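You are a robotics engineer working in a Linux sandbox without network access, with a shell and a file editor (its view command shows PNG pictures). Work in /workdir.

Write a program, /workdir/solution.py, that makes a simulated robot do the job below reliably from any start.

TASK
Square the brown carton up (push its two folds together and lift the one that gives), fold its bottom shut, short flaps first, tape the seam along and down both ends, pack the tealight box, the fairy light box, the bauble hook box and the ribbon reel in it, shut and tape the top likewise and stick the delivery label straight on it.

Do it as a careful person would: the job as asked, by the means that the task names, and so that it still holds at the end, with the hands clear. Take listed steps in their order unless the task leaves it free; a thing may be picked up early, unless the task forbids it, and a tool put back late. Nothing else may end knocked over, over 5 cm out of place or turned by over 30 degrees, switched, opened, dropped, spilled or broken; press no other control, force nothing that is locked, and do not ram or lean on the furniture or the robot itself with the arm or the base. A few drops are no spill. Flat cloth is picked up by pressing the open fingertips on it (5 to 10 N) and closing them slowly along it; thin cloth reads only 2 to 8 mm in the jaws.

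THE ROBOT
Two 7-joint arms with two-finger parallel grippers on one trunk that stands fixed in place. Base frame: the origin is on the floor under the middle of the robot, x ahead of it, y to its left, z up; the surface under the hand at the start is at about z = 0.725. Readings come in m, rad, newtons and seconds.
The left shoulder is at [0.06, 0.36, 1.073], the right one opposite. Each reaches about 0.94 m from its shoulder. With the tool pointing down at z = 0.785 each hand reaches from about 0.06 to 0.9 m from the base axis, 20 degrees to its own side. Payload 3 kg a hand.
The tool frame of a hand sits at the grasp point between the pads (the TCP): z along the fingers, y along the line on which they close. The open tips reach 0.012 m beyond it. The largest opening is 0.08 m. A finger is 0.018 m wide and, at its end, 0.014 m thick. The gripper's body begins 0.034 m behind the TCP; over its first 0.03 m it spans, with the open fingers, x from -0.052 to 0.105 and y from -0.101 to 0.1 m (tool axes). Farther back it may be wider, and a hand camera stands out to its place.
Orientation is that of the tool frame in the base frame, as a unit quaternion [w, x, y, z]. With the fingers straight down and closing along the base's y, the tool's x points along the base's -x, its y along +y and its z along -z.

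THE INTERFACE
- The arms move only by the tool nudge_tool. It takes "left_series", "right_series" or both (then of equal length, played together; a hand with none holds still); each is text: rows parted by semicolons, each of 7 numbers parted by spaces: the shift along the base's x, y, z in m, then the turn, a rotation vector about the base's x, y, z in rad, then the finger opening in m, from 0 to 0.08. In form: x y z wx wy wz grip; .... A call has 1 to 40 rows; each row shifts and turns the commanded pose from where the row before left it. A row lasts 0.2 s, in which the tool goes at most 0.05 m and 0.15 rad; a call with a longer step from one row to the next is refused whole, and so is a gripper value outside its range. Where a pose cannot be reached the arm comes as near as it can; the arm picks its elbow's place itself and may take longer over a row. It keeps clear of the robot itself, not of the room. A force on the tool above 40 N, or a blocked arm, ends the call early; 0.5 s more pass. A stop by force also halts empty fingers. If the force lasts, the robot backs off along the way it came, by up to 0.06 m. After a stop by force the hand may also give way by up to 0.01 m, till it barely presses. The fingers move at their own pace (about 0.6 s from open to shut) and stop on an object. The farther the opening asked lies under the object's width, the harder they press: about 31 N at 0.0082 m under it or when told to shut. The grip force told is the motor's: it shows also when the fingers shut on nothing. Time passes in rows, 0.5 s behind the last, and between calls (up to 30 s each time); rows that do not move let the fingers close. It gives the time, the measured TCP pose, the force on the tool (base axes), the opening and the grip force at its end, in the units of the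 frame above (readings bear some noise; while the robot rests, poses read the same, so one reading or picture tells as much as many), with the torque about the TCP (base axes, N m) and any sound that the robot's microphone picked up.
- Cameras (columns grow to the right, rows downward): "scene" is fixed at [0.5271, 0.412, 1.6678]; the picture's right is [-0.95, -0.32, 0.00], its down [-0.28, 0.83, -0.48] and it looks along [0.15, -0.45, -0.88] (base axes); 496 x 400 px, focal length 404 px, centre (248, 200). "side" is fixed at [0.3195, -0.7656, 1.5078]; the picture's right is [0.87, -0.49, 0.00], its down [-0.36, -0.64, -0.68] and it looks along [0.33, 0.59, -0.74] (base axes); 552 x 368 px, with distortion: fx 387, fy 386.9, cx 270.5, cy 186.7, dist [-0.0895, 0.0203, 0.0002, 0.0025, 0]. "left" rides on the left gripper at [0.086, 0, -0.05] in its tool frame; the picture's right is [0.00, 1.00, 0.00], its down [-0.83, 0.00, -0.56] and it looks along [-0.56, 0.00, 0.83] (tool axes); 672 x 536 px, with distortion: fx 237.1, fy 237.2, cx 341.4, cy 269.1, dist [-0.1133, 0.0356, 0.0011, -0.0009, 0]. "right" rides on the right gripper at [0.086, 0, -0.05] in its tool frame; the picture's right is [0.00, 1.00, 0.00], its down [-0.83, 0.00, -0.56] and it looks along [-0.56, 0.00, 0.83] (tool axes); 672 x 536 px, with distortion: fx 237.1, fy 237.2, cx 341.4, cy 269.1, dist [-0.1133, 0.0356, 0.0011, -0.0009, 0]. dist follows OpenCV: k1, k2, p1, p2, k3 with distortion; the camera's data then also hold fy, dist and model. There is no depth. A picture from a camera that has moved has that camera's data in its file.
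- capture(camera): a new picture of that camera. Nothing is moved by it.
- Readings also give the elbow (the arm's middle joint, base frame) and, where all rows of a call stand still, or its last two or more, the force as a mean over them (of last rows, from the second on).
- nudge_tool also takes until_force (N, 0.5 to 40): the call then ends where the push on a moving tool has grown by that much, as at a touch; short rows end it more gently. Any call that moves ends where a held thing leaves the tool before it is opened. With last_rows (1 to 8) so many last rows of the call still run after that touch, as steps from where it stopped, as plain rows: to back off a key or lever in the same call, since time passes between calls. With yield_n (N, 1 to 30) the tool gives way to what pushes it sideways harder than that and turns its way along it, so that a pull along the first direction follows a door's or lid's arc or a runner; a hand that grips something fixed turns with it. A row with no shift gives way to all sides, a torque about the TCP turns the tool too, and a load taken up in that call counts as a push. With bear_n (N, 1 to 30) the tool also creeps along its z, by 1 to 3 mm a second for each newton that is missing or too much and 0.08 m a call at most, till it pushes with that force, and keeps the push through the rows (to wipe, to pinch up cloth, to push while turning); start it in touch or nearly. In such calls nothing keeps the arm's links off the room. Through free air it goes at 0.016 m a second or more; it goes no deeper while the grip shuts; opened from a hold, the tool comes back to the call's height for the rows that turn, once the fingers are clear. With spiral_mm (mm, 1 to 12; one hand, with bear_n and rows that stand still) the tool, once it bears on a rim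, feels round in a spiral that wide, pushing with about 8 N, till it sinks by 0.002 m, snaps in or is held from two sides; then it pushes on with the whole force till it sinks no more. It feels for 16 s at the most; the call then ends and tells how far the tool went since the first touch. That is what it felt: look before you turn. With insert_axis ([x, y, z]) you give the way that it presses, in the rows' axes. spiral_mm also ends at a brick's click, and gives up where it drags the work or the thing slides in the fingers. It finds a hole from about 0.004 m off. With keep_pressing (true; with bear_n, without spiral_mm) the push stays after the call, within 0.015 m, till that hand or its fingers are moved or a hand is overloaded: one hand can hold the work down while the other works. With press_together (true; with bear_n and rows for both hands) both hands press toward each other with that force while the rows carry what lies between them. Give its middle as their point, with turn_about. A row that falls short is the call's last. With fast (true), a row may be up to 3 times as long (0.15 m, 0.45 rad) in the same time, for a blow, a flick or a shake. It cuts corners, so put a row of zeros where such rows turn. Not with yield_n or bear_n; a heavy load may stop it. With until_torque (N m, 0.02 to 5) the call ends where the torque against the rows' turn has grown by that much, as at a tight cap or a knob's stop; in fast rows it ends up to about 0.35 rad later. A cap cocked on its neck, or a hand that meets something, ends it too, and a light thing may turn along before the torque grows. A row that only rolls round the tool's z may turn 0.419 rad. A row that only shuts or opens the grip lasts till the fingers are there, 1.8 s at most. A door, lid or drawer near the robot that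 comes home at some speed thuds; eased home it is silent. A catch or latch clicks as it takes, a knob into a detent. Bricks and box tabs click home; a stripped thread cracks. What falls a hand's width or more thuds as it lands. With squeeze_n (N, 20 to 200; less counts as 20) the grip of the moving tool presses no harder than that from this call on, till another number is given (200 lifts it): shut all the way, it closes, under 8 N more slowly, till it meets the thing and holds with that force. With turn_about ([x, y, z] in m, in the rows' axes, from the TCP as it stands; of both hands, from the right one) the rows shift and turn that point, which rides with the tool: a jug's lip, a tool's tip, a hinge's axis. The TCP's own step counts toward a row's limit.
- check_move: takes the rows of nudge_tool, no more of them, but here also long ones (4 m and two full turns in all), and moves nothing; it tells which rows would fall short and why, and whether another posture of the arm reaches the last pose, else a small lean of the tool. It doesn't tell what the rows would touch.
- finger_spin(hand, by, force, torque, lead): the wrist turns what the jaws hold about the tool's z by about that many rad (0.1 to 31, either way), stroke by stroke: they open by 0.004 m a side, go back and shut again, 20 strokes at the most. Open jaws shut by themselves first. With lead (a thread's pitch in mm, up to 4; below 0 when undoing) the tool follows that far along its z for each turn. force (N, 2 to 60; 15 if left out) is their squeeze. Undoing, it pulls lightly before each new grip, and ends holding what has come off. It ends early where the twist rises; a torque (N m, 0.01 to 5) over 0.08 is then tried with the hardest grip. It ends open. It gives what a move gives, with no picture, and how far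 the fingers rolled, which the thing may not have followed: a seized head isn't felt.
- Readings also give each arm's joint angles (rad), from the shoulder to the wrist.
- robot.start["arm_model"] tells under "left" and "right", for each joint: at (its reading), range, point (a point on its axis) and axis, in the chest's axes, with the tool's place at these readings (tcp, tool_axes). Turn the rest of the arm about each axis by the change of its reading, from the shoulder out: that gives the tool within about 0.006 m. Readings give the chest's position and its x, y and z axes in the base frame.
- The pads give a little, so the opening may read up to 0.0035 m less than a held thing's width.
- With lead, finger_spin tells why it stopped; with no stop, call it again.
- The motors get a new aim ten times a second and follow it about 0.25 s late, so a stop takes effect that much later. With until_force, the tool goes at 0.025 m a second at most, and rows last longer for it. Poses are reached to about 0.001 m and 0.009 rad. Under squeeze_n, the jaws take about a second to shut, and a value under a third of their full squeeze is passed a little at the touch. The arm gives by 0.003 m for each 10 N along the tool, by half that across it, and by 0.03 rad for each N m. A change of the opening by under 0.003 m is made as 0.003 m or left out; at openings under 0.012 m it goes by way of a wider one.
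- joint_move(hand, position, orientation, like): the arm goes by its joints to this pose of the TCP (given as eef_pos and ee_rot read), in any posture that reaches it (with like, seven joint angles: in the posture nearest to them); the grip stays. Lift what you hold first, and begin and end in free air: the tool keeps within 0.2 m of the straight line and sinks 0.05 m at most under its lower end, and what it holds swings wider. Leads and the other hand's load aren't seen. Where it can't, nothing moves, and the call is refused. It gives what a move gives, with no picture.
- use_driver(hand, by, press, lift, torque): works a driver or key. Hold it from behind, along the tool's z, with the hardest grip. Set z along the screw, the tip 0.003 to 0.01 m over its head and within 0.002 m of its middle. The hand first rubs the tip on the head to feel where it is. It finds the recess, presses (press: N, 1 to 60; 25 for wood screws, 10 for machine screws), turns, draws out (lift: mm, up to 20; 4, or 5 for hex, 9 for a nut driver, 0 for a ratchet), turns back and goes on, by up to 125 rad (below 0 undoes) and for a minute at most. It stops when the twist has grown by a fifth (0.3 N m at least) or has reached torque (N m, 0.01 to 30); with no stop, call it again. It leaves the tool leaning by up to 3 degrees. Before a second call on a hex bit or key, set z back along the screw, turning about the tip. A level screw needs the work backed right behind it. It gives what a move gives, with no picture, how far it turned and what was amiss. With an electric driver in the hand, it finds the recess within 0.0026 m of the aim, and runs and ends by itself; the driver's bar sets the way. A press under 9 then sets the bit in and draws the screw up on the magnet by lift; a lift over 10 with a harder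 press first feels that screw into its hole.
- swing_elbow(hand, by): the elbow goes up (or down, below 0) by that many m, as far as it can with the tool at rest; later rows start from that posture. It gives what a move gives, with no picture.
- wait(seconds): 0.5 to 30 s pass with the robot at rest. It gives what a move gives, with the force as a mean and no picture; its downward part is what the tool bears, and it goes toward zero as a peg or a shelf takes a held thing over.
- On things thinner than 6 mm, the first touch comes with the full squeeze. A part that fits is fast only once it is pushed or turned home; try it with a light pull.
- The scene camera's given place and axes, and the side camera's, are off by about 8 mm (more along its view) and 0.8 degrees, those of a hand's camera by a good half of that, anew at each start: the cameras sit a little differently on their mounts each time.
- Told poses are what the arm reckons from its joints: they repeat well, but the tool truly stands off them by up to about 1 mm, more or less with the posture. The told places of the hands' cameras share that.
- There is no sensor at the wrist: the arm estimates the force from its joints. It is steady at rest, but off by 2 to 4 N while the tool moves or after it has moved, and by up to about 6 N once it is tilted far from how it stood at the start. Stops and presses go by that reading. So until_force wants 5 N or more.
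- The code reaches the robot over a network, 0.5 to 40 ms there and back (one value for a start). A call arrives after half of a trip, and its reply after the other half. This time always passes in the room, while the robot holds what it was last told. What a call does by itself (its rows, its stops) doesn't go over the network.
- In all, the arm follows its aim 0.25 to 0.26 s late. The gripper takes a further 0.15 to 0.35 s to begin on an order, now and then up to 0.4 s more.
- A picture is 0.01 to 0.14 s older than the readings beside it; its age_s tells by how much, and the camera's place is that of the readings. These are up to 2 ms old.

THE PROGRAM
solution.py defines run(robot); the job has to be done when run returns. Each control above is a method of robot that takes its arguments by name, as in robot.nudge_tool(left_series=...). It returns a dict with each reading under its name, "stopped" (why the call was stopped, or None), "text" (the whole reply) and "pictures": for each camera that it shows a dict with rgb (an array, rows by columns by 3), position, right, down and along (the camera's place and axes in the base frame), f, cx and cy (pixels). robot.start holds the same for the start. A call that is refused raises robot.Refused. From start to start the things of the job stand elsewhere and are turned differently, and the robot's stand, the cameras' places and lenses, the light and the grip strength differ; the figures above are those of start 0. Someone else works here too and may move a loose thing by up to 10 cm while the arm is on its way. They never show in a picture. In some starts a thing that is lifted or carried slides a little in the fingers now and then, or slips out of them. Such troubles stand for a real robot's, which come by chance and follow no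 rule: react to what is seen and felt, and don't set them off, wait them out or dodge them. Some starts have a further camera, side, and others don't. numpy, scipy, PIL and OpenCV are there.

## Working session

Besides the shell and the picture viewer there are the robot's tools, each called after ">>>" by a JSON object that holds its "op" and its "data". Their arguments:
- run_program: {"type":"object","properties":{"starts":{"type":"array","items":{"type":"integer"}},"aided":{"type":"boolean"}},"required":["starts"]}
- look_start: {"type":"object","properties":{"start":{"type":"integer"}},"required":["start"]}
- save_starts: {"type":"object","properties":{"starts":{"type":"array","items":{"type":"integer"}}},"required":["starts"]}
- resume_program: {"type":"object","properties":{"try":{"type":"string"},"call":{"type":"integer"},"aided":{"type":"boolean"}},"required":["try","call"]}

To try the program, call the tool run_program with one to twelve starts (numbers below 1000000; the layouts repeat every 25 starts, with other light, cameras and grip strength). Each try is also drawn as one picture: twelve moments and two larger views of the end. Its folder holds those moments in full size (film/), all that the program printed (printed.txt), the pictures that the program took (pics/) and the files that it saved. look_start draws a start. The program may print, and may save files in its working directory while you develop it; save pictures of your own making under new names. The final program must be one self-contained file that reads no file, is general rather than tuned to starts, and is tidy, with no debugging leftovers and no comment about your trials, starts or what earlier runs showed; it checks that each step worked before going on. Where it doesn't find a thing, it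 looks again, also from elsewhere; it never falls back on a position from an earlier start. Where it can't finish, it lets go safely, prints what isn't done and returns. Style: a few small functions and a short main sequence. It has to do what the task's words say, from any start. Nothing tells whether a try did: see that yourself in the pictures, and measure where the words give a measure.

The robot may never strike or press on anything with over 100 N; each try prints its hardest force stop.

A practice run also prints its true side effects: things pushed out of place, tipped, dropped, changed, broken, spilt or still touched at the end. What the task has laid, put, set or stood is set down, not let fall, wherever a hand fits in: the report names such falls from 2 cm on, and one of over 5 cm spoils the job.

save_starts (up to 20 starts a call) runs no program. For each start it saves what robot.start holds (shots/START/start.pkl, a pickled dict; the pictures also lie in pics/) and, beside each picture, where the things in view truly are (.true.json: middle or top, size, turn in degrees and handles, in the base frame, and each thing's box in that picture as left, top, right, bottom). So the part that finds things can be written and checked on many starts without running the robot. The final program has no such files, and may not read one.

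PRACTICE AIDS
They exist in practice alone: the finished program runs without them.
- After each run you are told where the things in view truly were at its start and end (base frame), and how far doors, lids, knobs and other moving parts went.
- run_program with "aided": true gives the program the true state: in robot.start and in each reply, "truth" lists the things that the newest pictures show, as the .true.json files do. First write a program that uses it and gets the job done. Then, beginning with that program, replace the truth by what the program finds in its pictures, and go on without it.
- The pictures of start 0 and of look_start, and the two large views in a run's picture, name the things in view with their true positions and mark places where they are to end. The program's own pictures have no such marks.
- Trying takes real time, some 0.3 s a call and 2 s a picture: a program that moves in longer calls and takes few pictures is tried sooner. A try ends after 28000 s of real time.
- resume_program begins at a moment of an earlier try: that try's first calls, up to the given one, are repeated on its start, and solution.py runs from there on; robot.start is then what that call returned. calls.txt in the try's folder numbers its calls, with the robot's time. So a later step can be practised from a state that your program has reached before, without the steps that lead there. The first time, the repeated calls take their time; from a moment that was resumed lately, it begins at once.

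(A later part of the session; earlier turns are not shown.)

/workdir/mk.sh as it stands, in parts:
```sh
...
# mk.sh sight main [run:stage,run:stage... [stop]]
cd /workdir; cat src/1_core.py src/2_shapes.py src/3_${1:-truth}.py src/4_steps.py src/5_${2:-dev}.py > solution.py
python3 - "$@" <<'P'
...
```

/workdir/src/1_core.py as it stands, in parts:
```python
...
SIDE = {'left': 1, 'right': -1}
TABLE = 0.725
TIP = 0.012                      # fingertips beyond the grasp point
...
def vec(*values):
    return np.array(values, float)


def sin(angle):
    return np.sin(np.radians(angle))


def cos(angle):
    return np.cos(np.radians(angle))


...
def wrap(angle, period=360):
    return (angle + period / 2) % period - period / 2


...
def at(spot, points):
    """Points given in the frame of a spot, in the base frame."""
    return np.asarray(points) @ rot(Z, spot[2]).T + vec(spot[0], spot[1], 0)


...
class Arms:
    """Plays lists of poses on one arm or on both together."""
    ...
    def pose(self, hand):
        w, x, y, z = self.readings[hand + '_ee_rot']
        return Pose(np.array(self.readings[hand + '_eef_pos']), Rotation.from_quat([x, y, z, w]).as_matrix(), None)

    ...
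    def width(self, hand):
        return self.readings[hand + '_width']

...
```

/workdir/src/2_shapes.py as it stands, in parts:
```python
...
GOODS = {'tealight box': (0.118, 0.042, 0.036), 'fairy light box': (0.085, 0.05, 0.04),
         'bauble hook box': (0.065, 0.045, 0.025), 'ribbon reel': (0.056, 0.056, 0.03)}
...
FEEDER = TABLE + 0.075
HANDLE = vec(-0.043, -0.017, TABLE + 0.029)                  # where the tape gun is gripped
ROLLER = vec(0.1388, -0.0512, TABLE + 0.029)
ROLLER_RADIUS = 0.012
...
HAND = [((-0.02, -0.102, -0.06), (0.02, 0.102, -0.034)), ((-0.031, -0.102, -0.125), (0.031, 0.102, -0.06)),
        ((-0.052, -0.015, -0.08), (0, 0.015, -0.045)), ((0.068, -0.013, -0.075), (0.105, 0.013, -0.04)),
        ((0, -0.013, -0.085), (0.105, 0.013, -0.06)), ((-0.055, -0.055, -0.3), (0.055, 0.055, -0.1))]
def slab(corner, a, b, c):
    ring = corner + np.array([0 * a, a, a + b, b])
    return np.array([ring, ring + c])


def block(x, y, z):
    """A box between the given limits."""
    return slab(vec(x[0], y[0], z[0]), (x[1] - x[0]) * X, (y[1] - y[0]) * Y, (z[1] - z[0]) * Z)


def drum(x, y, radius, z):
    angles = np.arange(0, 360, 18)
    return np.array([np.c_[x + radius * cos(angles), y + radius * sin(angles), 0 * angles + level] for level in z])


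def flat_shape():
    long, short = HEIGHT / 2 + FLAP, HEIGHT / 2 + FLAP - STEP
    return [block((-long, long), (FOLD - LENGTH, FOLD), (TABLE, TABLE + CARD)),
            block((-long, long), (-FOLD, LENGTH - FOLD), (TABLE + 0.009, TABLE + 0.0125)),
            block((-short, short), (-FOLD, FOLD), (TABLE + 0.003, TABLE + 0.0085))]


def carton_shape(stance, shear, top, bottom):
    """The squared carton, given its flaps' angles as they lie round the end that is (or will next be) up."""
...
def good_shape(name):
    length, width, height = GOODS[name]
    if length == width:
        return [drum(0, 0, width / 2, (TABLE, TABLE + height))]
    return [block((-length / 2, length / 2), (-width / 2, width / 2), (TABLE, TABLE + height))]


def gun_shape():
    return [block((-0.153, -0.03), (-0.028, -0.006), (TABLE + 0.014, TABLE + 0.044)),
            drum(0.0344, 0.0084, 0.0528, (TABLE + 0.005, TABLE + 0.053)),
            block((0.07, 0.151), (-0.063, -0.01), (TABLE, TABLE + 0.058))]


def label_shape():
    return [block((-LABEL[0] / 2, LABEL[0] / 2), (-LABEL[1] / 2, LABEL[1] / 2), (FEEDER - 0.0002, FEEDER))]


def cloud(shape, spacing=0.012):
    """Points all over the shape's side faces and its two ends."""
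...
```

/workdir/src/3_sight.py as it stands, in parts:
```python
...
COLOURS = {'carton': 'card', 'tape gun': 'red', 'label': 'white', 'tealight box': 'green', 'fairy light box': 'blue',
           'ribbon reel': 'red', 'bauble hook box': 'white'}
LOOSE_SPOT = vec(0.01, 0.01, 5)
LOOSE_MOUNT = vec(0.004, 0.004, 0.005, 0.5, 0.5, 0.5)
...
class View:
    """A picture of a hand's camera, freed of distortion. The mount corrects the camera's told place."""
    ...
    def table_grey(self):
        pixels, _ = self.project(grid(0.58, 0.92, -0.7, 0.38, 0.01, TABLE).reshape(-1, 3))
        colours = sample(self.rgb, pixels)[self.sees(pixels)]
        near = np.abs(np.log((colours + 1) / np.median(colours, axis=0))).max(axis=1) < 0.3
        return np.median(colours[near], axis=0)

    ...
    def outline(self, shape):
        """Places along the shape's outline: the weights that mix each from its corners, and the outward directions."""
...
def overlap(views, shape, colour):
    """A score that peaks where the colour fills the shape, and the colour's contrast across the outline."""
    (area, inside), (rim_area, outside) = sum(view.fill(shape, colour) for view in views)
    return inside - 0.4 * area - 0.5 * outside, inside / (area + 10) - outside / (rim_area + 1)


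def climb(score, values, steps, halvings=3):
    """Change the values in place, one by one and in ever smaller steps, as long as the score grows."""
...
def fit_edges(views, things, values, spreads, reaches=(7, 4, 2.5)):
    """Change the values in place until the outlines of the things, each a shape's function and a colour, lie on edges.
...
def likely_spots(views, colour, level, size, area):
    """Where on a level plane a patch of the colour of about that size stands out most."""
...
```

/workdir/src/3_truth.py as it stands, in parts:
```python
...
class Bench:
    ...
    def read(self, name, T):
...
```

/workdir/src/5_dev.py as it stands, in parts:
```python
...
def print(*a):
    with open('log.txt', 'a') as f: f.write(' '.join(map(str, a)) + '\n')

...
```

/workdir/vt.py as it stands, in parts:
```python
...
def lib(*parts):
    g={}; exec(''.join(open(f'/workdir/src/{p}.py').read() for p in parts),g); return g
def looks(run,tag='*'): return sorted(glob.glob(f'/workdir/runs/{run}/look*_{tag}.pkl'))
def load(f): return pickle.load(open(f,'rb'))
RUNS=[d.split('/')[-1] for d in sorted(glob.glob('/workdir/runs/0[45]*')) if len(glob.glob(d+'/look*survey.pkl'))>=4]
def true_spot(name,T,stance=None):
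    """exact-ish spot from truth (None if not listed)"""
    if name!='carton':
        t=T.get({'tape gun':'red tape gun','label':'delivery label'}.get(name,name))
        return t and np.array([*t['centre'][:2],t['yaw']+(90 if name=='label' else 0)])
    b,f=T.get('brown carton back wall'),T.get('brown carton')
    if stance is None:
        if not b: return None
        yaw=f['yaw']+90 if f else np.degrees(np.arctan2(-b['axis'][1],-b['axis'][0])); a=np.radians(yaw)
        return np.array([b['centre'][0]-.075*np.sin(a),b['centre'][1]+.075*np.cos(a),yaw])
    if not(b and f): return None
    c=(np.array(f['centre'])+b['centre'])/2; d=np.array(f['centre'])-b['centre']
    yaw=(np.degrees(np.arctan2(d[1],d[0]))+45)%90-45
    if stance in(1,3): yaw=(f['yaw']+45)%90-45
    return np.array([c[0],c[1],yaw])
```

View /tmp/m.png

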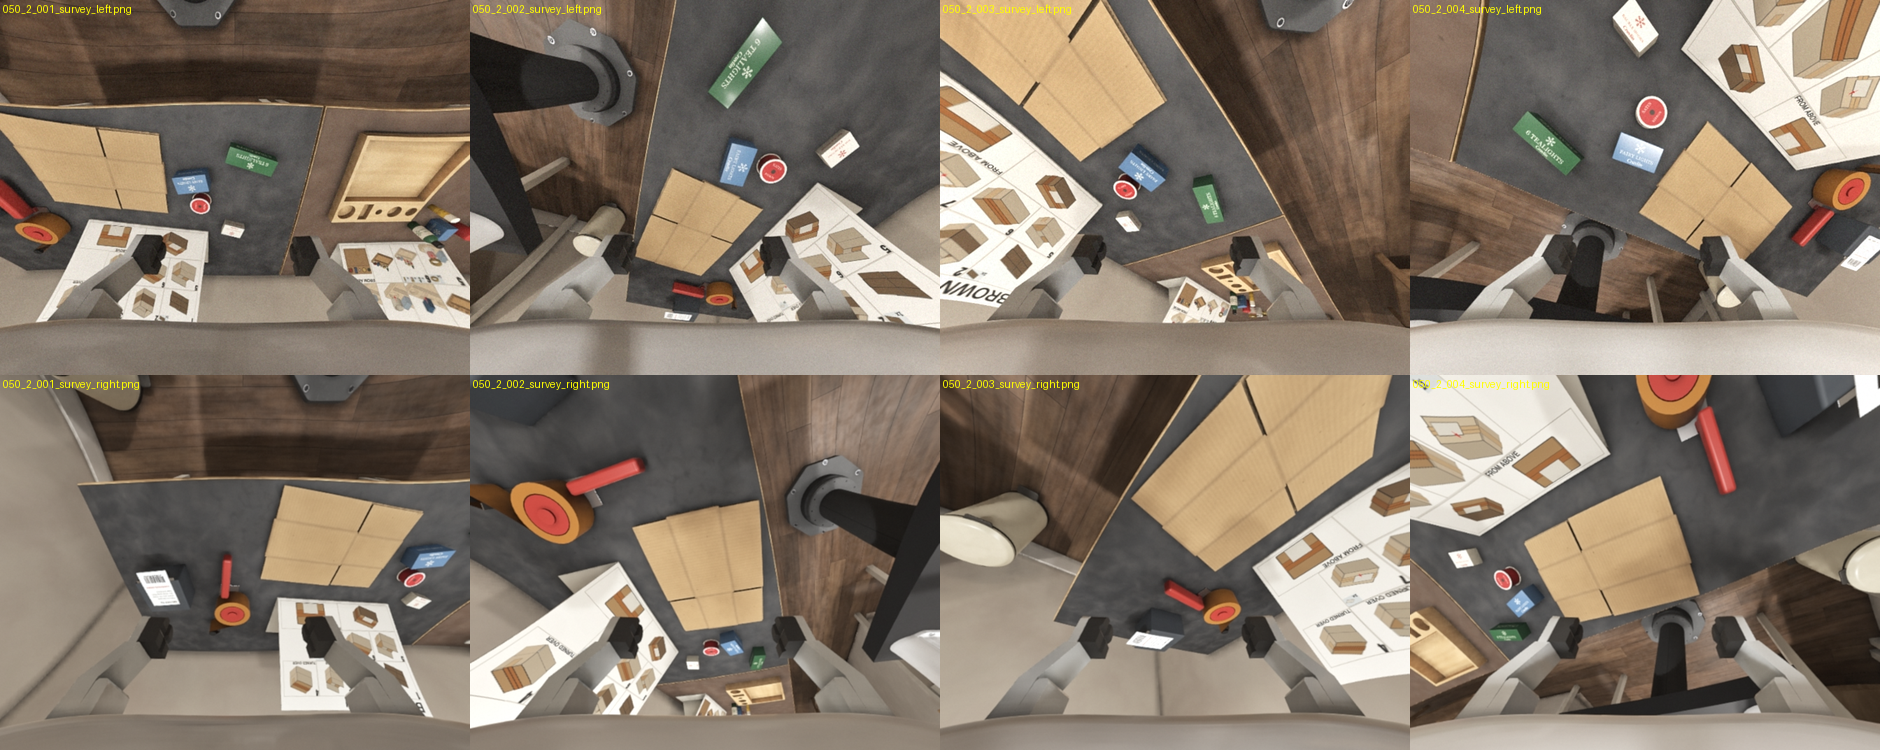

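```bash
cd /workdir && python3 - <<'P'
import re
s=open('src/2_shapes.py').read()
s=s.replace("""HANDLE = vec(-0.043, -0.017, TABLE + 0.029)                  # where the tape gun is gripped
ROLLER = vec(0.1388, -0.0512, TABLE + 0.029)""","""HANDLE = vec(-0.0774, -0.0254, TABLE + 0.029)                # where the tape gun is gripped, from its roll's middle
ROLLER = vec(0.1044, -0.0596, TABLE + 0.029)""")
s=s.replace("""    return [block((-0.153, -0.03), (-0.028, -0.006), (TABLE + 0.014, TABLE + 0.044)),
            drum(0.0344, 0.0084, 0.0528, (TABLE + 0.005, TABLE + 0.053)),
            block((0.07, 0.151), (-0.063, -0.01), (TABLE, TABLE + 0.058))]
""","""    return [block((-0.1874, -0.0644), (-0.0364, -0.0144), (TABLE + 0.014, TABLE + 0.044)),
            drum(0, 0, 0.0528, (TABLE + 0.005, TABLE + 0.053)),
            block((0.036, 0.117), (-0.071, -0.018), (TABLE, TABLE + 0.058))]
""")
open('src/2_shapes.py','w').write(s)
s=open('src/3_truth.py').read()
s=s.replace("""            return
        W =""","""            if t and name == 'tape gun': self.spot[name][:2] = at(self.spot[name], vec(0.0344, 0.0084, 0))[:2]
            return
        W =""")
open('src/3_truth.py','w').write(s)
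s=open('vt.py').read()
s=s.replace("""        return t and np.array([*t['centre'][:2],t['yaw']+(90 if name=='label' else 0)])""","""        if not t: return None
        s=np.array([*t['centre'][:2],t['yaw']+(90 if name=='label' else 0)]); a=np.radians(s[2])
        if name=='tape gun': s[:2]+=(.0344*np.cos(a)-.0084*np.sin(a),.0344*np.sin(a)+.0084*np.cos(a))
        return s""")
open('vt.py','w').write(s)
P
python3 - <<'P'
import sys; sys.path.insert(0,'/workdir')
from vt import *
d=load(looks('050_start2')[0]); print(d.keys()); print({k:(v.shape if hasattr(v,'shape') and v.ndim>1 else v) for k,v in d['pics']['left'].items()})
for k,t in d['truth'].items():
    if 'flap' not in k and 'wall' not in k: print(k,t)
print(RUNS)
P
```

```text
dict_keys(['pics', 'truth', 'tag', 'stance', 'goal', 'under', 'flaps', 'readings'])
{'position': array([0.474 , 0.2009, 1.1104]), 'right': array([0.0002, 1.    , 0.0002]), 'down': array([ 0.8267, -0.0002,  0.5626]), 'along': array([ 0.5626,  0.    , -0.8267]), 'f': 237.1, 'cx': 341.4, 'cy': 269.1, 'fy': 237.2, 'dist': array([-0.1133,  0.0356,  0.0011, -0.0009,  0.    ]), 'model': 'radial', 'age_s': 0.055, 'rgb': (536, 672, 3)}
brown carton {'name': 'brown carton', 'centre': [0.69, -0.105, 0.727], 'size': [0.22, 0.101, 0.004], 'yaw': -98.0, 'tilt': 0, 'foot_top_z': [0.725, 0.728]}
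tealight box {'name': 'tealight box', 'centre': [0.64, 0.237, 0.743], 'size': [0.118, 0.042, 0.036], 'yaw': -108.0, 'tilt': 0, 'foot_top_z': [0.725, 0.761]}
brown carton inside {'name': 'brown carton inside', 'top': [0.646, -0.099, 0.803], 'size': [0.208, 0.138], 'yaw': -98.0}
fairy light box {'name': 'fairy light box', 'centre': [0.7, 0.086, 0.745], 'size': [0.085, 0.05, 0.04], 'yaw': -83.0, 'tilt': 0, 'foot_top_z': [0.725, 0.765]}
bauble hook box {'name': 'bauble hook box', 'centre': [0.887, 0.189, 0.737], 'size': [0.065, 0.045, 0.025], 'yaw': -109.0, 'tilt': 0, 'foot_top_z': [0.725, 0.75]}
ribbon reel {'name': 'ribbon reel', 'centre': [0.778, 0.098, 0.74], 'size': [0.056, 0.056, 0.03], 'yaw': -10.0, 'tilt': 0, 'foot_top_z': [0.725, 0.755]}
delivery label {'name': 'delivery label', 'centre': [0.763, -0.645, 0.8], 'size': [0.076, 0.114, 0.0], 'yaw': -84.0, 'tilt': 0, 'foot_top_z': [0.799, 0.801]}
label feeder {'name': 'label feeder', 'centre': [0.789, -0.642, 0.762], 'size': [0.12, 0.118, 0.075], 'yaw': -84.0, 'tilt': 0, 'foot_top_z': [0.725, 0.8]}
red tape gun {'name': 'red tape gun', 'centre': [0.85, -0.466, 0.754], 'size': [0.307, 0.125, 0.058], 'yaw': -6.0, 'tilt': 0, 'foot_top_z': [0.725, 0.783], 'handles': [[0.755, -0.473, 0.754]]}
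['050_start10', '050_start12', '050_start13', '050_start17', '050_start19', '050_start2', '050_start21', '050_start22', '050_start23', '050_start4', '050_start6', '050_start8']
```

```bash
cd /workdir && cat >> src/2_shapes.py <<'E'
def hand_shape(pose, opening):
    """What the hand's body and fingers hide from a camera."""
    shape = [block(*zip(*box)) for box in HAND[:2]]
    for side in (1, -1):
        inner = side * opening / 2
        shape.append(block((-0.01, 0.01), (inner, inner + side * 0.016), (-0.012, TIP + 0.001)))
        shape.append(slab(vec(-0.012, inner, -0.006), 0.024 * X, side * 0.018 * Y, vec(0, side * 0.012, -0.034)))
    return [prism @ pose.R.T + pose.p for prism in shape]


E
cat >> src/3_sight.py <<'E'
class Bench:
    """The arms, and what the hand cameras have shown of the things on the table."""

    def __init__(self, robot):
        self.robot, self.arms = robot, Arms(robot)
        self.mounts, self.grey = {hand: np.zeros(6) for hand in SIDE}, {}
        self.spot, self.held = {}, {}
        self.stance, self.shear = None, np.zeros(1)
        self.flaps, self.under = np.zeros(4), np.zeros(4)

    def shape(self, name):
        if name == 'carton':
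            return flat_shape() if self.stance is None else carton_shape(self.stance, self.shear[0], self.flaps, self.under)
        return good_shape(name) if name in GOODS else gun_shape() if name == 'tape gun' else label_shape()

    def points_of(self, name):
        return at(self.spot[name], cloud(self.shape(name)))

    def points(self, but):
        return np.concatenate([self.points_of(name) for name in self.spot if name != but])

    def marks(self, name, spot):
        """The parts of the thing that show its colour, were it at the spot."""
        return [at(spot, prism) for prism in MARKS.get(name) or self.shape(name)]

    def view(self, hand):
        arms = self.arms
        screens = [prism for each in SIDE for prism in hand_shape(arms.pose(each), arms.width(each))]
        view = View(self.robot.capture(camera=hand)['pictures'][hand], self.mounts[hand], screens)
        if hand not in self.grey:
            self.grey[hand] = view.table_grey()
        view.grey = self.grey[hand]
        return view

    def fit(self, name, views, spot):
        """Move the spot to where the thing shows best nearby; returns how well it shows there, from 0 to 1."""
        colour = COLOURS[name]
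        turns = vec(1, 1, name != 'ribbon reel')

        def shape_of():
            return self.marks(name, spot)

        climb(lambda: overlap(views, shape_of(), colour)[0], [spot], [vec(0.012, 0.012, 8) * turns], 2)
        on_edges = fit_edges(views, [(shape_of, colour)], [spot], [LOOSE_SPOT * turns])
        return on_edges, overlap(views, shape_of(), colour)[1]

    def guesses(self, name, views):
        """The spots at which the thing most likely is, wherever it was before."""
        size, period, area = SEARCH[name]
        colour, level = COLOURS[name], np.concatenate(self.marks(name, 0 * Z)[0])[:, 2].max()
        scored = []
        for place in likely_spots(views, colour, level, size, area):
            spots = [vec(*place, yaw) for yaw in np.arange(-period / 2, period / 2, 15)]
            scored.append(max(((overlap(views, self.marks(name, spot), colour)[0], spot) for spot in spots), key=lambda pair: pair[0]))
        return [spot for _, spot in sorted(scored, key=lambda pair: -pair[0])[:3]]


E
python3 - <<'P'
s=open('/workdir/src/3_sight.py').read()
s=s.replace("""LOOSE_SPOT =""","""# Things of which only some parts show the colour.
MARKS = {'tape gun': [drum(0, 0, 0.0355, (TABLE + 0.0525, TABLE + 0.053)), block((-0.186, -0.066), (-0.0354, -0.0154), (TABLE + 0.017, TABLE + 0.041))],
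         'ribbon reel': [drum(0, 0, 0.024, (TABLE + 0.0298, TABLE + 0.03))],
         'bauble hook box': [block((-0.0325, 0.0325), (-0.0225, 0.0225), (TABLE + 0.0248, TABLE + 0.025))]}
# For a search: the size of the patch of colour, the turn after which it looks the same, and the area.
GOODS_AREA = (0.48, 1.02, -0.42, 0.47)
SEARCH = {'carton': (0.25, 180, (0.5, 0.9, -0.45, 0.1)), 'tape gun': (0.07, 360, (0.55, 1.05, -0.8, -0.15)),
          'label': (0.09, 180, (0.55, 1.05, -0.85, -0.35)), 'tealight box': (0.07, 180, GOODS_AREA),
          'fairy light box': (0.06, 180, GOODS_AREA), 'bauble hook box': (0.05, 180, GOODS_AREA), 'ribbon reel': (0.05, 1, GOODS_AREA)}
LOOSE_SPOT =""",1)
open('/workdir/src/3_sight.py','w').write(s)
P
cat >> vt.py <<'E'
class FakeRobot:
    def __init__(s,d): s.set(d); s.start=s.r
    def set(s,d):
        s.d=d; s.r=dict(d.get('readings') or {})
    def capture(s,camera): return {'pictures':{camera:s.d['pics'][camera]}}
def views_of(b,d,cams=None):
    b.robot.set(d); b.arms.readings=b.robot.r
    return [b.view(c) for c in (cams or d['pics']) if c!='scene']
def draw(view,shapes,col=(0,255,0),im=None,free=True):
    if im is None:
        im=np.ascontiguousarray(view.rgb[...,::-1].clip(0,255).astype(np.uint8))
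        if free:
            m=cv2.resize(view.free,None,fx=2,fy=2,interpolation=cv2.INTER_NEAREST)==0; im[m]=im[m]//2+np.array([60,0,60],np.uint8)
    for shape in shapes:
        for p in view.outline(shape)[2]: cv2.circle(im,tuple((p*8).round().astype(int)),8,col,-1,cv2.LINE_AA,3)
    return im
def tile(ims,cols,out,scale=1):
    ims=[cv2.resize(i,None,fx=scale,fy=scale,interpolation=cv2.INTER_AREA) for i in ims]
    while len(ims)%cols: ims.append(0*ims[0])
    cv2.imwrite(out,np.vstack([np.hstack(ims[k:k+cols]) for k in range(0,len(ims),cols)]))
E
cat > /tmp/t1.py <<'E'
import sys; sys.path.insert(0,'/workdir')
from vt import *
g=lib('1_core','2_shapes','3_sight'); globals().update({k:v for k,v in g.items() if k[0]!='_'})
for run in sys.argv[1:] or RUNS:
    ds=[load(f) for f in looks(run,'survey')[:4]]; b=Bench(FakeRobot(ds[0])); T={}
    V=[]
    for d in ds: V+=views_of(b,d); T.update(d['truth'])
    print(run,{h:v.round() for h,v in b.grey.items()})
    shapes=[]
    for name in COLOURS:
        t0=time.time(); res=[]
        for spot in b.guesses(name,V): res.append((b.fit(name,V,spot),spot))
        res.sort(key=lambda r:-r[0][0]*r[0][1]); tr=true_spot(name,T); per=SEARCH[name][1]
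        s=res[0][1]; shapes.append(b.marks(name,s))
        print(f'  {name:16s} err {(s-tr)[:2]*1000} {wrap(s[2]-tr[2],per):5.1f}', [tuple(np.round(r[0],2).tolist()) for r in res], f'{time.time()-t0:.1f}s')
    tile([draw(v,shapes) for v in V],4,f'/tmp/s_{run}.png',.7)
E
python3 /tmp/t1.py 050_start2 050_start4
```

```text
050_start2 {'left': array([84., 81., 79.], dtype=float32), 'right': array([82., 80., 79.], dtype=float32)}
  carton           err [-1.3489  0.5277]  -0.2 [(0.46, 0.9)] 0.2s
  tape gun         err [0.7858 0.5217]   0.6 [(0.56, 0.76), (0.18, 0.23)] 0.3s
  label            err [ 1.7949 -2.8936]  -3.0 [(0.71, 0.73), (0.16, 0.11), (0.11, 0.14)] 0.3s
  tealight box     err [-1.1849  4.9885]  -1.1 [(0.47, 0.7)] 0.1s
  fairy light box  err [-0.5836 -1.3667]  -0.1 [(0.47, 0.73)] 0.1s
  ribbon reel      err [-1.1317  5.2155]  -0.5 [(0.57, 0.54)] 0.1s
  bauble hook box  err [-6.2828 -4.0662]  -2.0 [(0.47, 0.77), (0.26, 0.48), (0.29, 0.39)] 0.3s
050_start4 {'left': array([76., 75., 74.], dtype=float32), 'right': array([72., 75., 77.], dtype=float32)}
  carton           err [-0.2581 -0.4453]   0.2 [(0.45, 0.83)] 0.2s
  tape gun         err [2.5986 0.5793]  -0.1 [(0.46, 0.72), (0.17, 0.2)] 0.3s
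  label            err [-3.8613  0.6665]   1.5 [(0.79, 0.77), (0.15, 0.23)] 0.2s
  tealight box     err [ 0.743  -1.2163]  -4.4 [(0.38, 0.77)] 0.1s
  fairy light box  err [2.9762 5.0438]  -0.6 [(0.51, 0.69)] 0.1s
  ribbon reel      err [4.5444 4.8783]  -0.5 [(0.63, 0.57)] 0.1s
  bauble hook box  err [ 0.3212 -2.9701]   6.7 [(0.39, 0.71), (0.35, 0.53), (0.26, 0.32)] 0.2s
```

```bash
cd /workdir && cat > /tmp/t1.py <<'E'
import sys; sys.path.insert(0,'/workdir')
from vt import *
g=lib('1_core','2_shapes','3_sight'); globals().update({k:v for k,v in g.items() if k[0]!='_'})
E=[]
for run in sys.argv[1:] or RUNS:
    ds=[load(f) for f in looks(run,'survey')[:4]]; b=Bench(FakeRobot(ds[0])); T={}
    V=[]
    for d in ds: V+=views_of(b,d); T.update(d['truth'])
    t0=time.time()
    for name in COLOURS:
        res=[]
        for spot in b.guesses(name,V): res.append((b.fit(name,V,spot),spot))
        res.sort(key=lambda r:-r[0][0]*r[0][1]); b.spot[name]=res[0][1]
    things=[(lambda n=n: b.marks(n,b.spot[n]),COLOURS[n]) for n in COLOURS]
    q=fit_edges(V,things,[*b.spot.values(),*b.mounts.values()],[LOOSE_SPOT*(1,1,n!='ribbon reel') for n in b.spot]+[LOOSE_MOUNT]*2,(8,6,5,4,3,2.5))
    e=np.array([[*((b.spot[n]-true_spot(n,T))[:2]*1000),wrap(b.spot[n][2]-true_spot(n,T)[2],SEARCH[n][1])] for n in COLOURS]); E.append(e)
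    print(run,round(q,2),f'{time.time()-t0:.1f}s',*[(m*(1000,1000,1000,1,1,1)).round(1) for m in b.mounts.values()]); print('    ',*[x.round(1) for x in e])
    tile([draw(v,[t[0]() for t in things]) for v in V],4,f'/tmp/s_{run}.png',.7)
    pickle.dump((b.mounts,b.grey,b.spot),open(f'/tmp/cal_{run}.pkl','wb'))
E=np.array(E); print(list(COLOURS)); print('mean',*E.mean(0).round(1)); print('std',*E.std(0).round(1))
E
python3 /tmp/t1.py
```

```text
050_start10 0.69 3.9s [ 1.3  1.8 -0.1 -0.4 -0.2 -0.2] [-6.9  0.2  3.6 -0.2  1.  -0.1]
     [ 0.2 -0.6  0.1] [2.3 1.1 0. ] [-0.6 -0.1 -0.3] [-1.  1. -0.] [-1.  -0.3  0.1] [-0.8  0.8 -0.5] [-0.9  0.4 -0.6]
050_start12 0.73 4.3s [ 2.2 -0.4  8.3 -0.3 -0.6  0.1] [ 3.1  1.4 -0.9  0.1 -0.5  0. ]
     [ 1.6 -0.6 -0.5] [-1.1  0.5  0.9] [-0.4  0.7  0.2] [ 1.3 -0.1  0.1] [ 0.6 -0.5  0. ] [ 1.  -0.3 -0.5] [ 0.1 -0.1 -0.3]
050_start13 0.73 3.5s [ 2.9 -4.7  5.6  0.4  0.1 -0.1] [-1.9 -4.  -5.4  0.1 -0.1  0.1]
     [ 0.3 -2.   0.1] [0.1 1.8 1.6] [ 0.5 -0.4 -1.1] [ 0.1 -1.6 -0.3] [-1.  -1.2 -0.1] [-0.6 -0.5 -0.5] [ 0.2 -0.4 -0.2]
050_start17 0.69 3.6s [0.5 1.5 0.8 0.1 0.1 1. ] [ 0.5 -0.3 -4.  -0.2 -0.2  0. ]
     [ 0.1 -1.5  0.4] [-1.   1.6  0.7] [-3.1  2.7  1.1] [-0.7 -2.4 -0.3] [-1.5 -3.   0.6] [-0.2 -0.9 -0.5] [-2.  -2.  -1.2]
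050_start19 0.71 2.0s [ 4.1 -3.   9.1  0.1 -0.3 -0. ] [-0.2  1.   1.3  0.1  0.2 -0.4]
     [ 0.6  0.  -0.3] [-0.6 -0.6  0.1] [-0.8  0.1 -0. ] [-1.  -0.2  0.1] [-1.6 -0.6  0.1] [-1.5  0.  -0.5] [-2.1 -1.2  0.3]
050_start2 0.72 3.6s [ 7.1  3.7 -1.8  0.4  0.1 -0.3] [ 1.4  0.3  3.4  0.1 -0.   0.2]
     [-0.1 -1.2 -0.1] [-1.2  0.1  0.2] [-1.   0.1 -1.8] [-0.2  0.6 -0.5] [0.3 0.4 0.1] [ 0.5  0.2 -0.5] [ 0.6 -0.7 -0.4]
050_start21 0.68 3.8s [ 1.7  6.5 -1.1 -0.5 -0.2 -0.3] [-0.7  0.2  1.8 -0.3 -0.2  0.1]
     [ 0.  -0.2 -0.5] [ 1.2  2.6 -0.2] [-2.2  1.5 -0.3] [-1.1 -0.1 -0.3] [-1.2 -0.   0.4] [-0.9  0.4 -0.5] [ 120.2 -315.1  -73.1]
050_start22 0.7 1.7s [-0.1  2.3  9.1  0.2 -0.3  0. ] [-4.7  0.9 -0.4 -0.4  0.2 -0.3]
     [ 0.6 -0.4  0.2] [0. 0. 0.] [-1.  -1.3 -0.2] [ 0.5 -0.9 -0.4] [-0.2 -1.2 -0.8] [ 0.4  0.  -0.5] [-0.3  0.1  0.5]
050_start23 0.75 2.2s [-2.4 -2.   8.3  0.  -0.6  0.8] [ 3.3  0.4 -3.9  0.3 -0.4  0.2]
     [-0.  -0.8 -0.6] [-2.7  0.5  0.9] [-2.   0.1 -0.9] [ 0.4  0.2 -0.6] [ 0.9 -1.2  0.2] [ 2.7 -0.6 -0.5] [ 1.2 -1.1  0.3]
050_start4 0.72 3.4s [-2.   4.6  4.6  0.1 -0.1 -0.2] [ 4.1 -0.  -4.   0.  -0.   0.1]
     [-0.4 -0.8  0.3] [2.  0.  0.3] [-3.2  0.7  0.6] [ 0.5  0.2 -0.1] [ 1.2 -1.2 -0.5] [ 1.6 -1.1 -0.5] [-0.1 -0.6  0.4]
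050_start6 0.72 2.7s [-3.9 -2.6  0.2 -0.3 -0.1 -0.1] [-5.5  6.2  0.9 -0.3 -0.1  0. ]
     [ 0.5  0.9 -0.3] [3.1 2.5 0.6] [-2.   5.   3.8] [-0.8  0.8 -0.4] [-0.8  0.6  0. ] [-0.   1.8 -0.5] [-1.7  0.1 -0.7]
050_start8 0.7 4.9s [-4.2 -1.7  4.3  0.5 -0.3 -0.6] [ 3.7 -0.2  2.3  0.6  0.4  0.4]
     [ 0.6 -0.6  0.1] [2.6 2.4 0.5] [ 0.4 -0.4 -0.8] [ 0.2 -0.1  0.5] [ 0.6 -1.2  0.2] [ 0.5 -0.1 -0.5] [-0.2 -0.7 -0.6]
['carton', 'tape gun', 'label', 'tealight box', 'fairy light box', 'ribbon reel', 'bauble hook box']
mean [ 0.3 -0.7 -0.1] [0.4 1.  0.5] [-1.3  0.7  0. ] [-0.2 -0.2 -0.2] [-0.3 -0.8  0. ] [ 0.2 -0.  -0.5] [  9.6 -26.8  -6.3]
std [0.5 0.7 0.3] [1.7 1.1 0.5] [1.2 1.6 1.4] [0.7 0.9 0.3] [0.9 0.9 0.4] [1.1 0.8 0. ] [33.4 86.9 20.1]
```

View /tmp/s_050_start21.png

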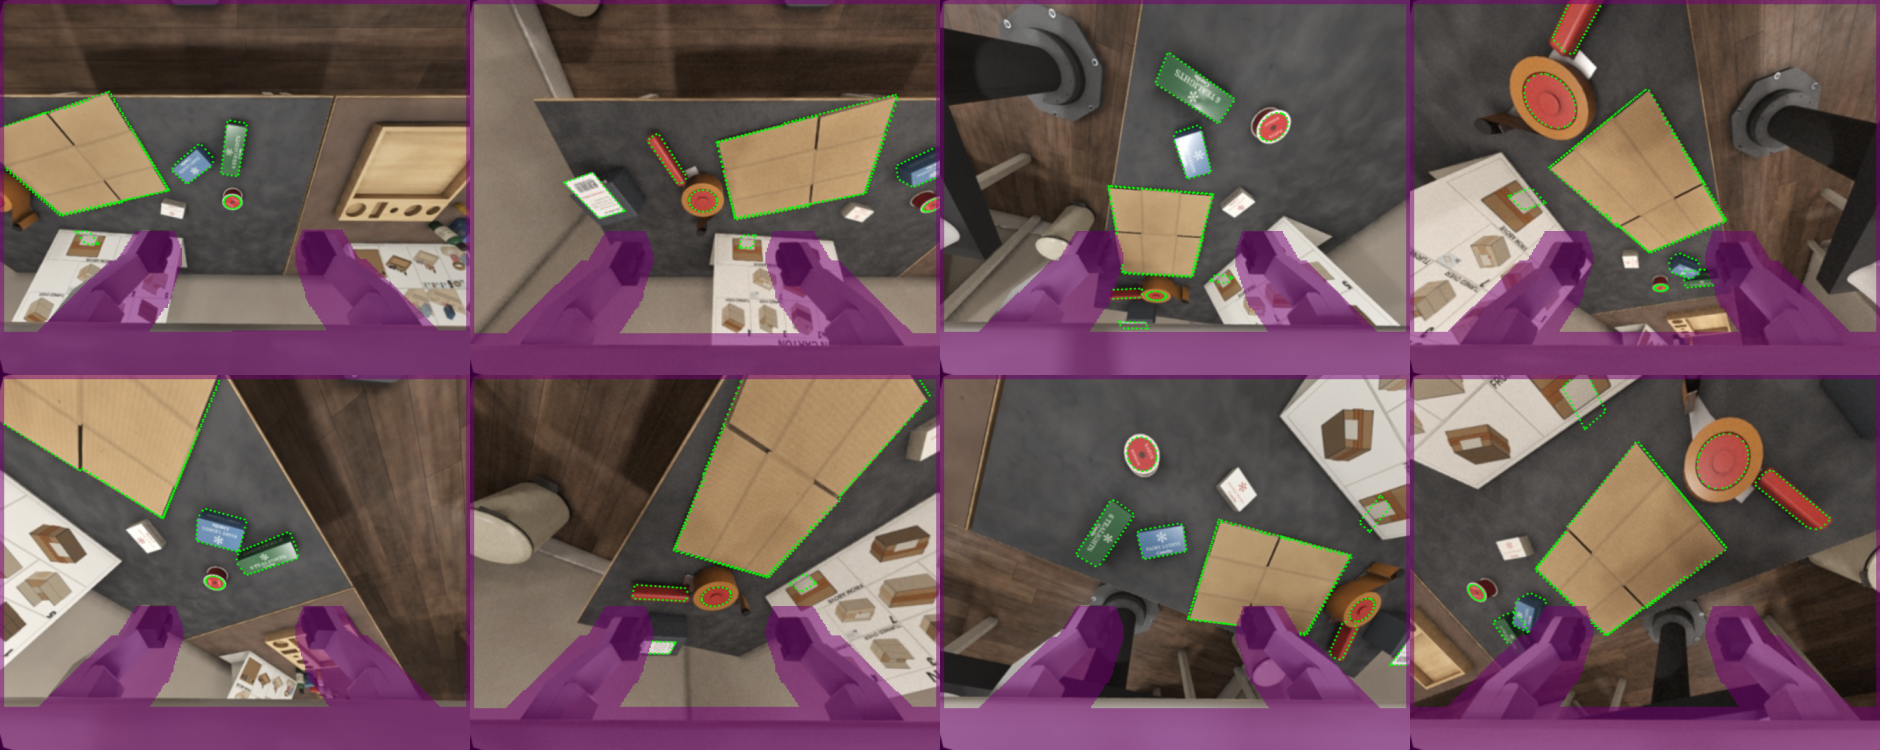

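```bash
cd /workdir && cat > /tmp/t2.py <<'E'
import sys; sys.path.insert(0,'/workdir')
from vt import *
g=lib('1_core','2_shapes','3_sight'); globals().update({k:v for k,v in g.items() if k[0]!='_'})
R=[];ims=[]
def gun(p):
    x0,x1,y,a,b,c,r,z,zc=p
    ring=np.array([(a,b-c),(a-c,b),(c-a,b),(-a,b-c),(-a,c-b),(c-a,-b),(a-c,-b),(a,c-b)])
    return [drum(0,0,r,(TABLE+z-.0005,TABLE+z)), np.array([np.c_[0*ring[:,0]+x,ring+(y,TABLE+zc)] for x in (x0,x1)])]
for run in RUNS:
    ds=[load(f) for f in looks(run,'survey')[:4]+looks(run,'tape_gun')[:1]]; b=Bench(FakeRobot(ds[0])); T={}
    b.mounts,b.grey,b.spot=load(f'/tmp/cal_{run}.pkl')
    V=[]
    for d in ds: V+=views_of(b,d); T.update(d['truth'])
    s=true_spot('tape gun',T); p=vec(-.185,-.066,-.0254,.010,.014,.004,.0355,.053,.029)
    s0=s.copy()
    q=fit_edges(V,[(lambda:[at(s,x) for x in gun(p)],'red')],[s,p],[vec(.0005,.0005,.3),np.ones(9)*.003],(6,5,4,3,2.5,2.5))
    R.append(p); print(run,round(q,2),(p*1000).round(1),((s-s0)*(1000,1000,1)).round(1))
    if len(ims)<4: ims+=[draw(V[k],[[at(s,x) for x in gun(p)]],free=False) for k in (3,-1)]
print((np.median(R,0)*1000).round(1),(np.std(R,0)*1000).round(1)); tile(ims,2,'/tmp/m.png')
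E
python3 /tmp/t2.py
```

```text
050_start10 0.88 [-186.3  -60.4  -25.7   10.9   16.2    3.8   37.3   53.5   28.5] [0.4 0.2 0.1]
050_start12 0.87 [-184.9  -62.1  -26.3   10.6   15.8    2.8   38.3   54.    29.5] [0.4 0.2 0.1]
050_start13 0.77 [-185.   -61.8  -27.1   10.8   15.7    3.1   37.6   56.    28.6] [0.3 0.2 0.1]
050_start17 0.86 [-186.1  -61.3  -25.2   10.5   16.5    3.8   37.7   54.2   30.2] [0.2 0.2 0.1]
050_start19 0.8 [-185.9  -60.1  -26.    10.9   16.3    3.6   38.2   54.1   27.2] [0.2 0.3 0.1]
050_start2 0.91 [-187.2  -61.4  -25.8   10.7   16.3    3.4   38.1   54.2   29.3] [0.2 0.3 0.1]
050_start21 0.84 [-185.9  -61.7  -24.6   11.1   16.3    4.1   37.7   52.9   28.1] [ 0.2  0.3 -0. ]
050_start22 0.75 [-186.5  -60.4  -25.8   11.    16.3    4.    37.9   54.3   28.1] [0.3 0.  0. ]
050_start23 0.91 [-187.3  -61.7  -25.9   10.9   15.8    3.6   38.4   52.7   28.5] [0.1 0.4 0.1]
050_start4 0.9 [-185.9  -61.1  -26.1   10.9   15.3    2.9   38.1   54.7   28.4] [ 0.5  0.3 -0.1]
050_start6 0.68 [-184.9  -62.7  -25.2   11.1   15.8    3.7   37.5   55.3   26.3] [0.3 0.2 0.1]
050_start8 0.8 [-185.6  -60.7  -24.2   10.5   16.5    3.2   37.3   54.2   29.6] [ 0.3  0.3 -0.1]
[-185.9  -61.3  -25.8   10.9   16.2    3.6   37.8   54.2   28.5] [0.7 0.8 0.7 0.2 0.4 0.4 0.4 0.9 1. ]
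```

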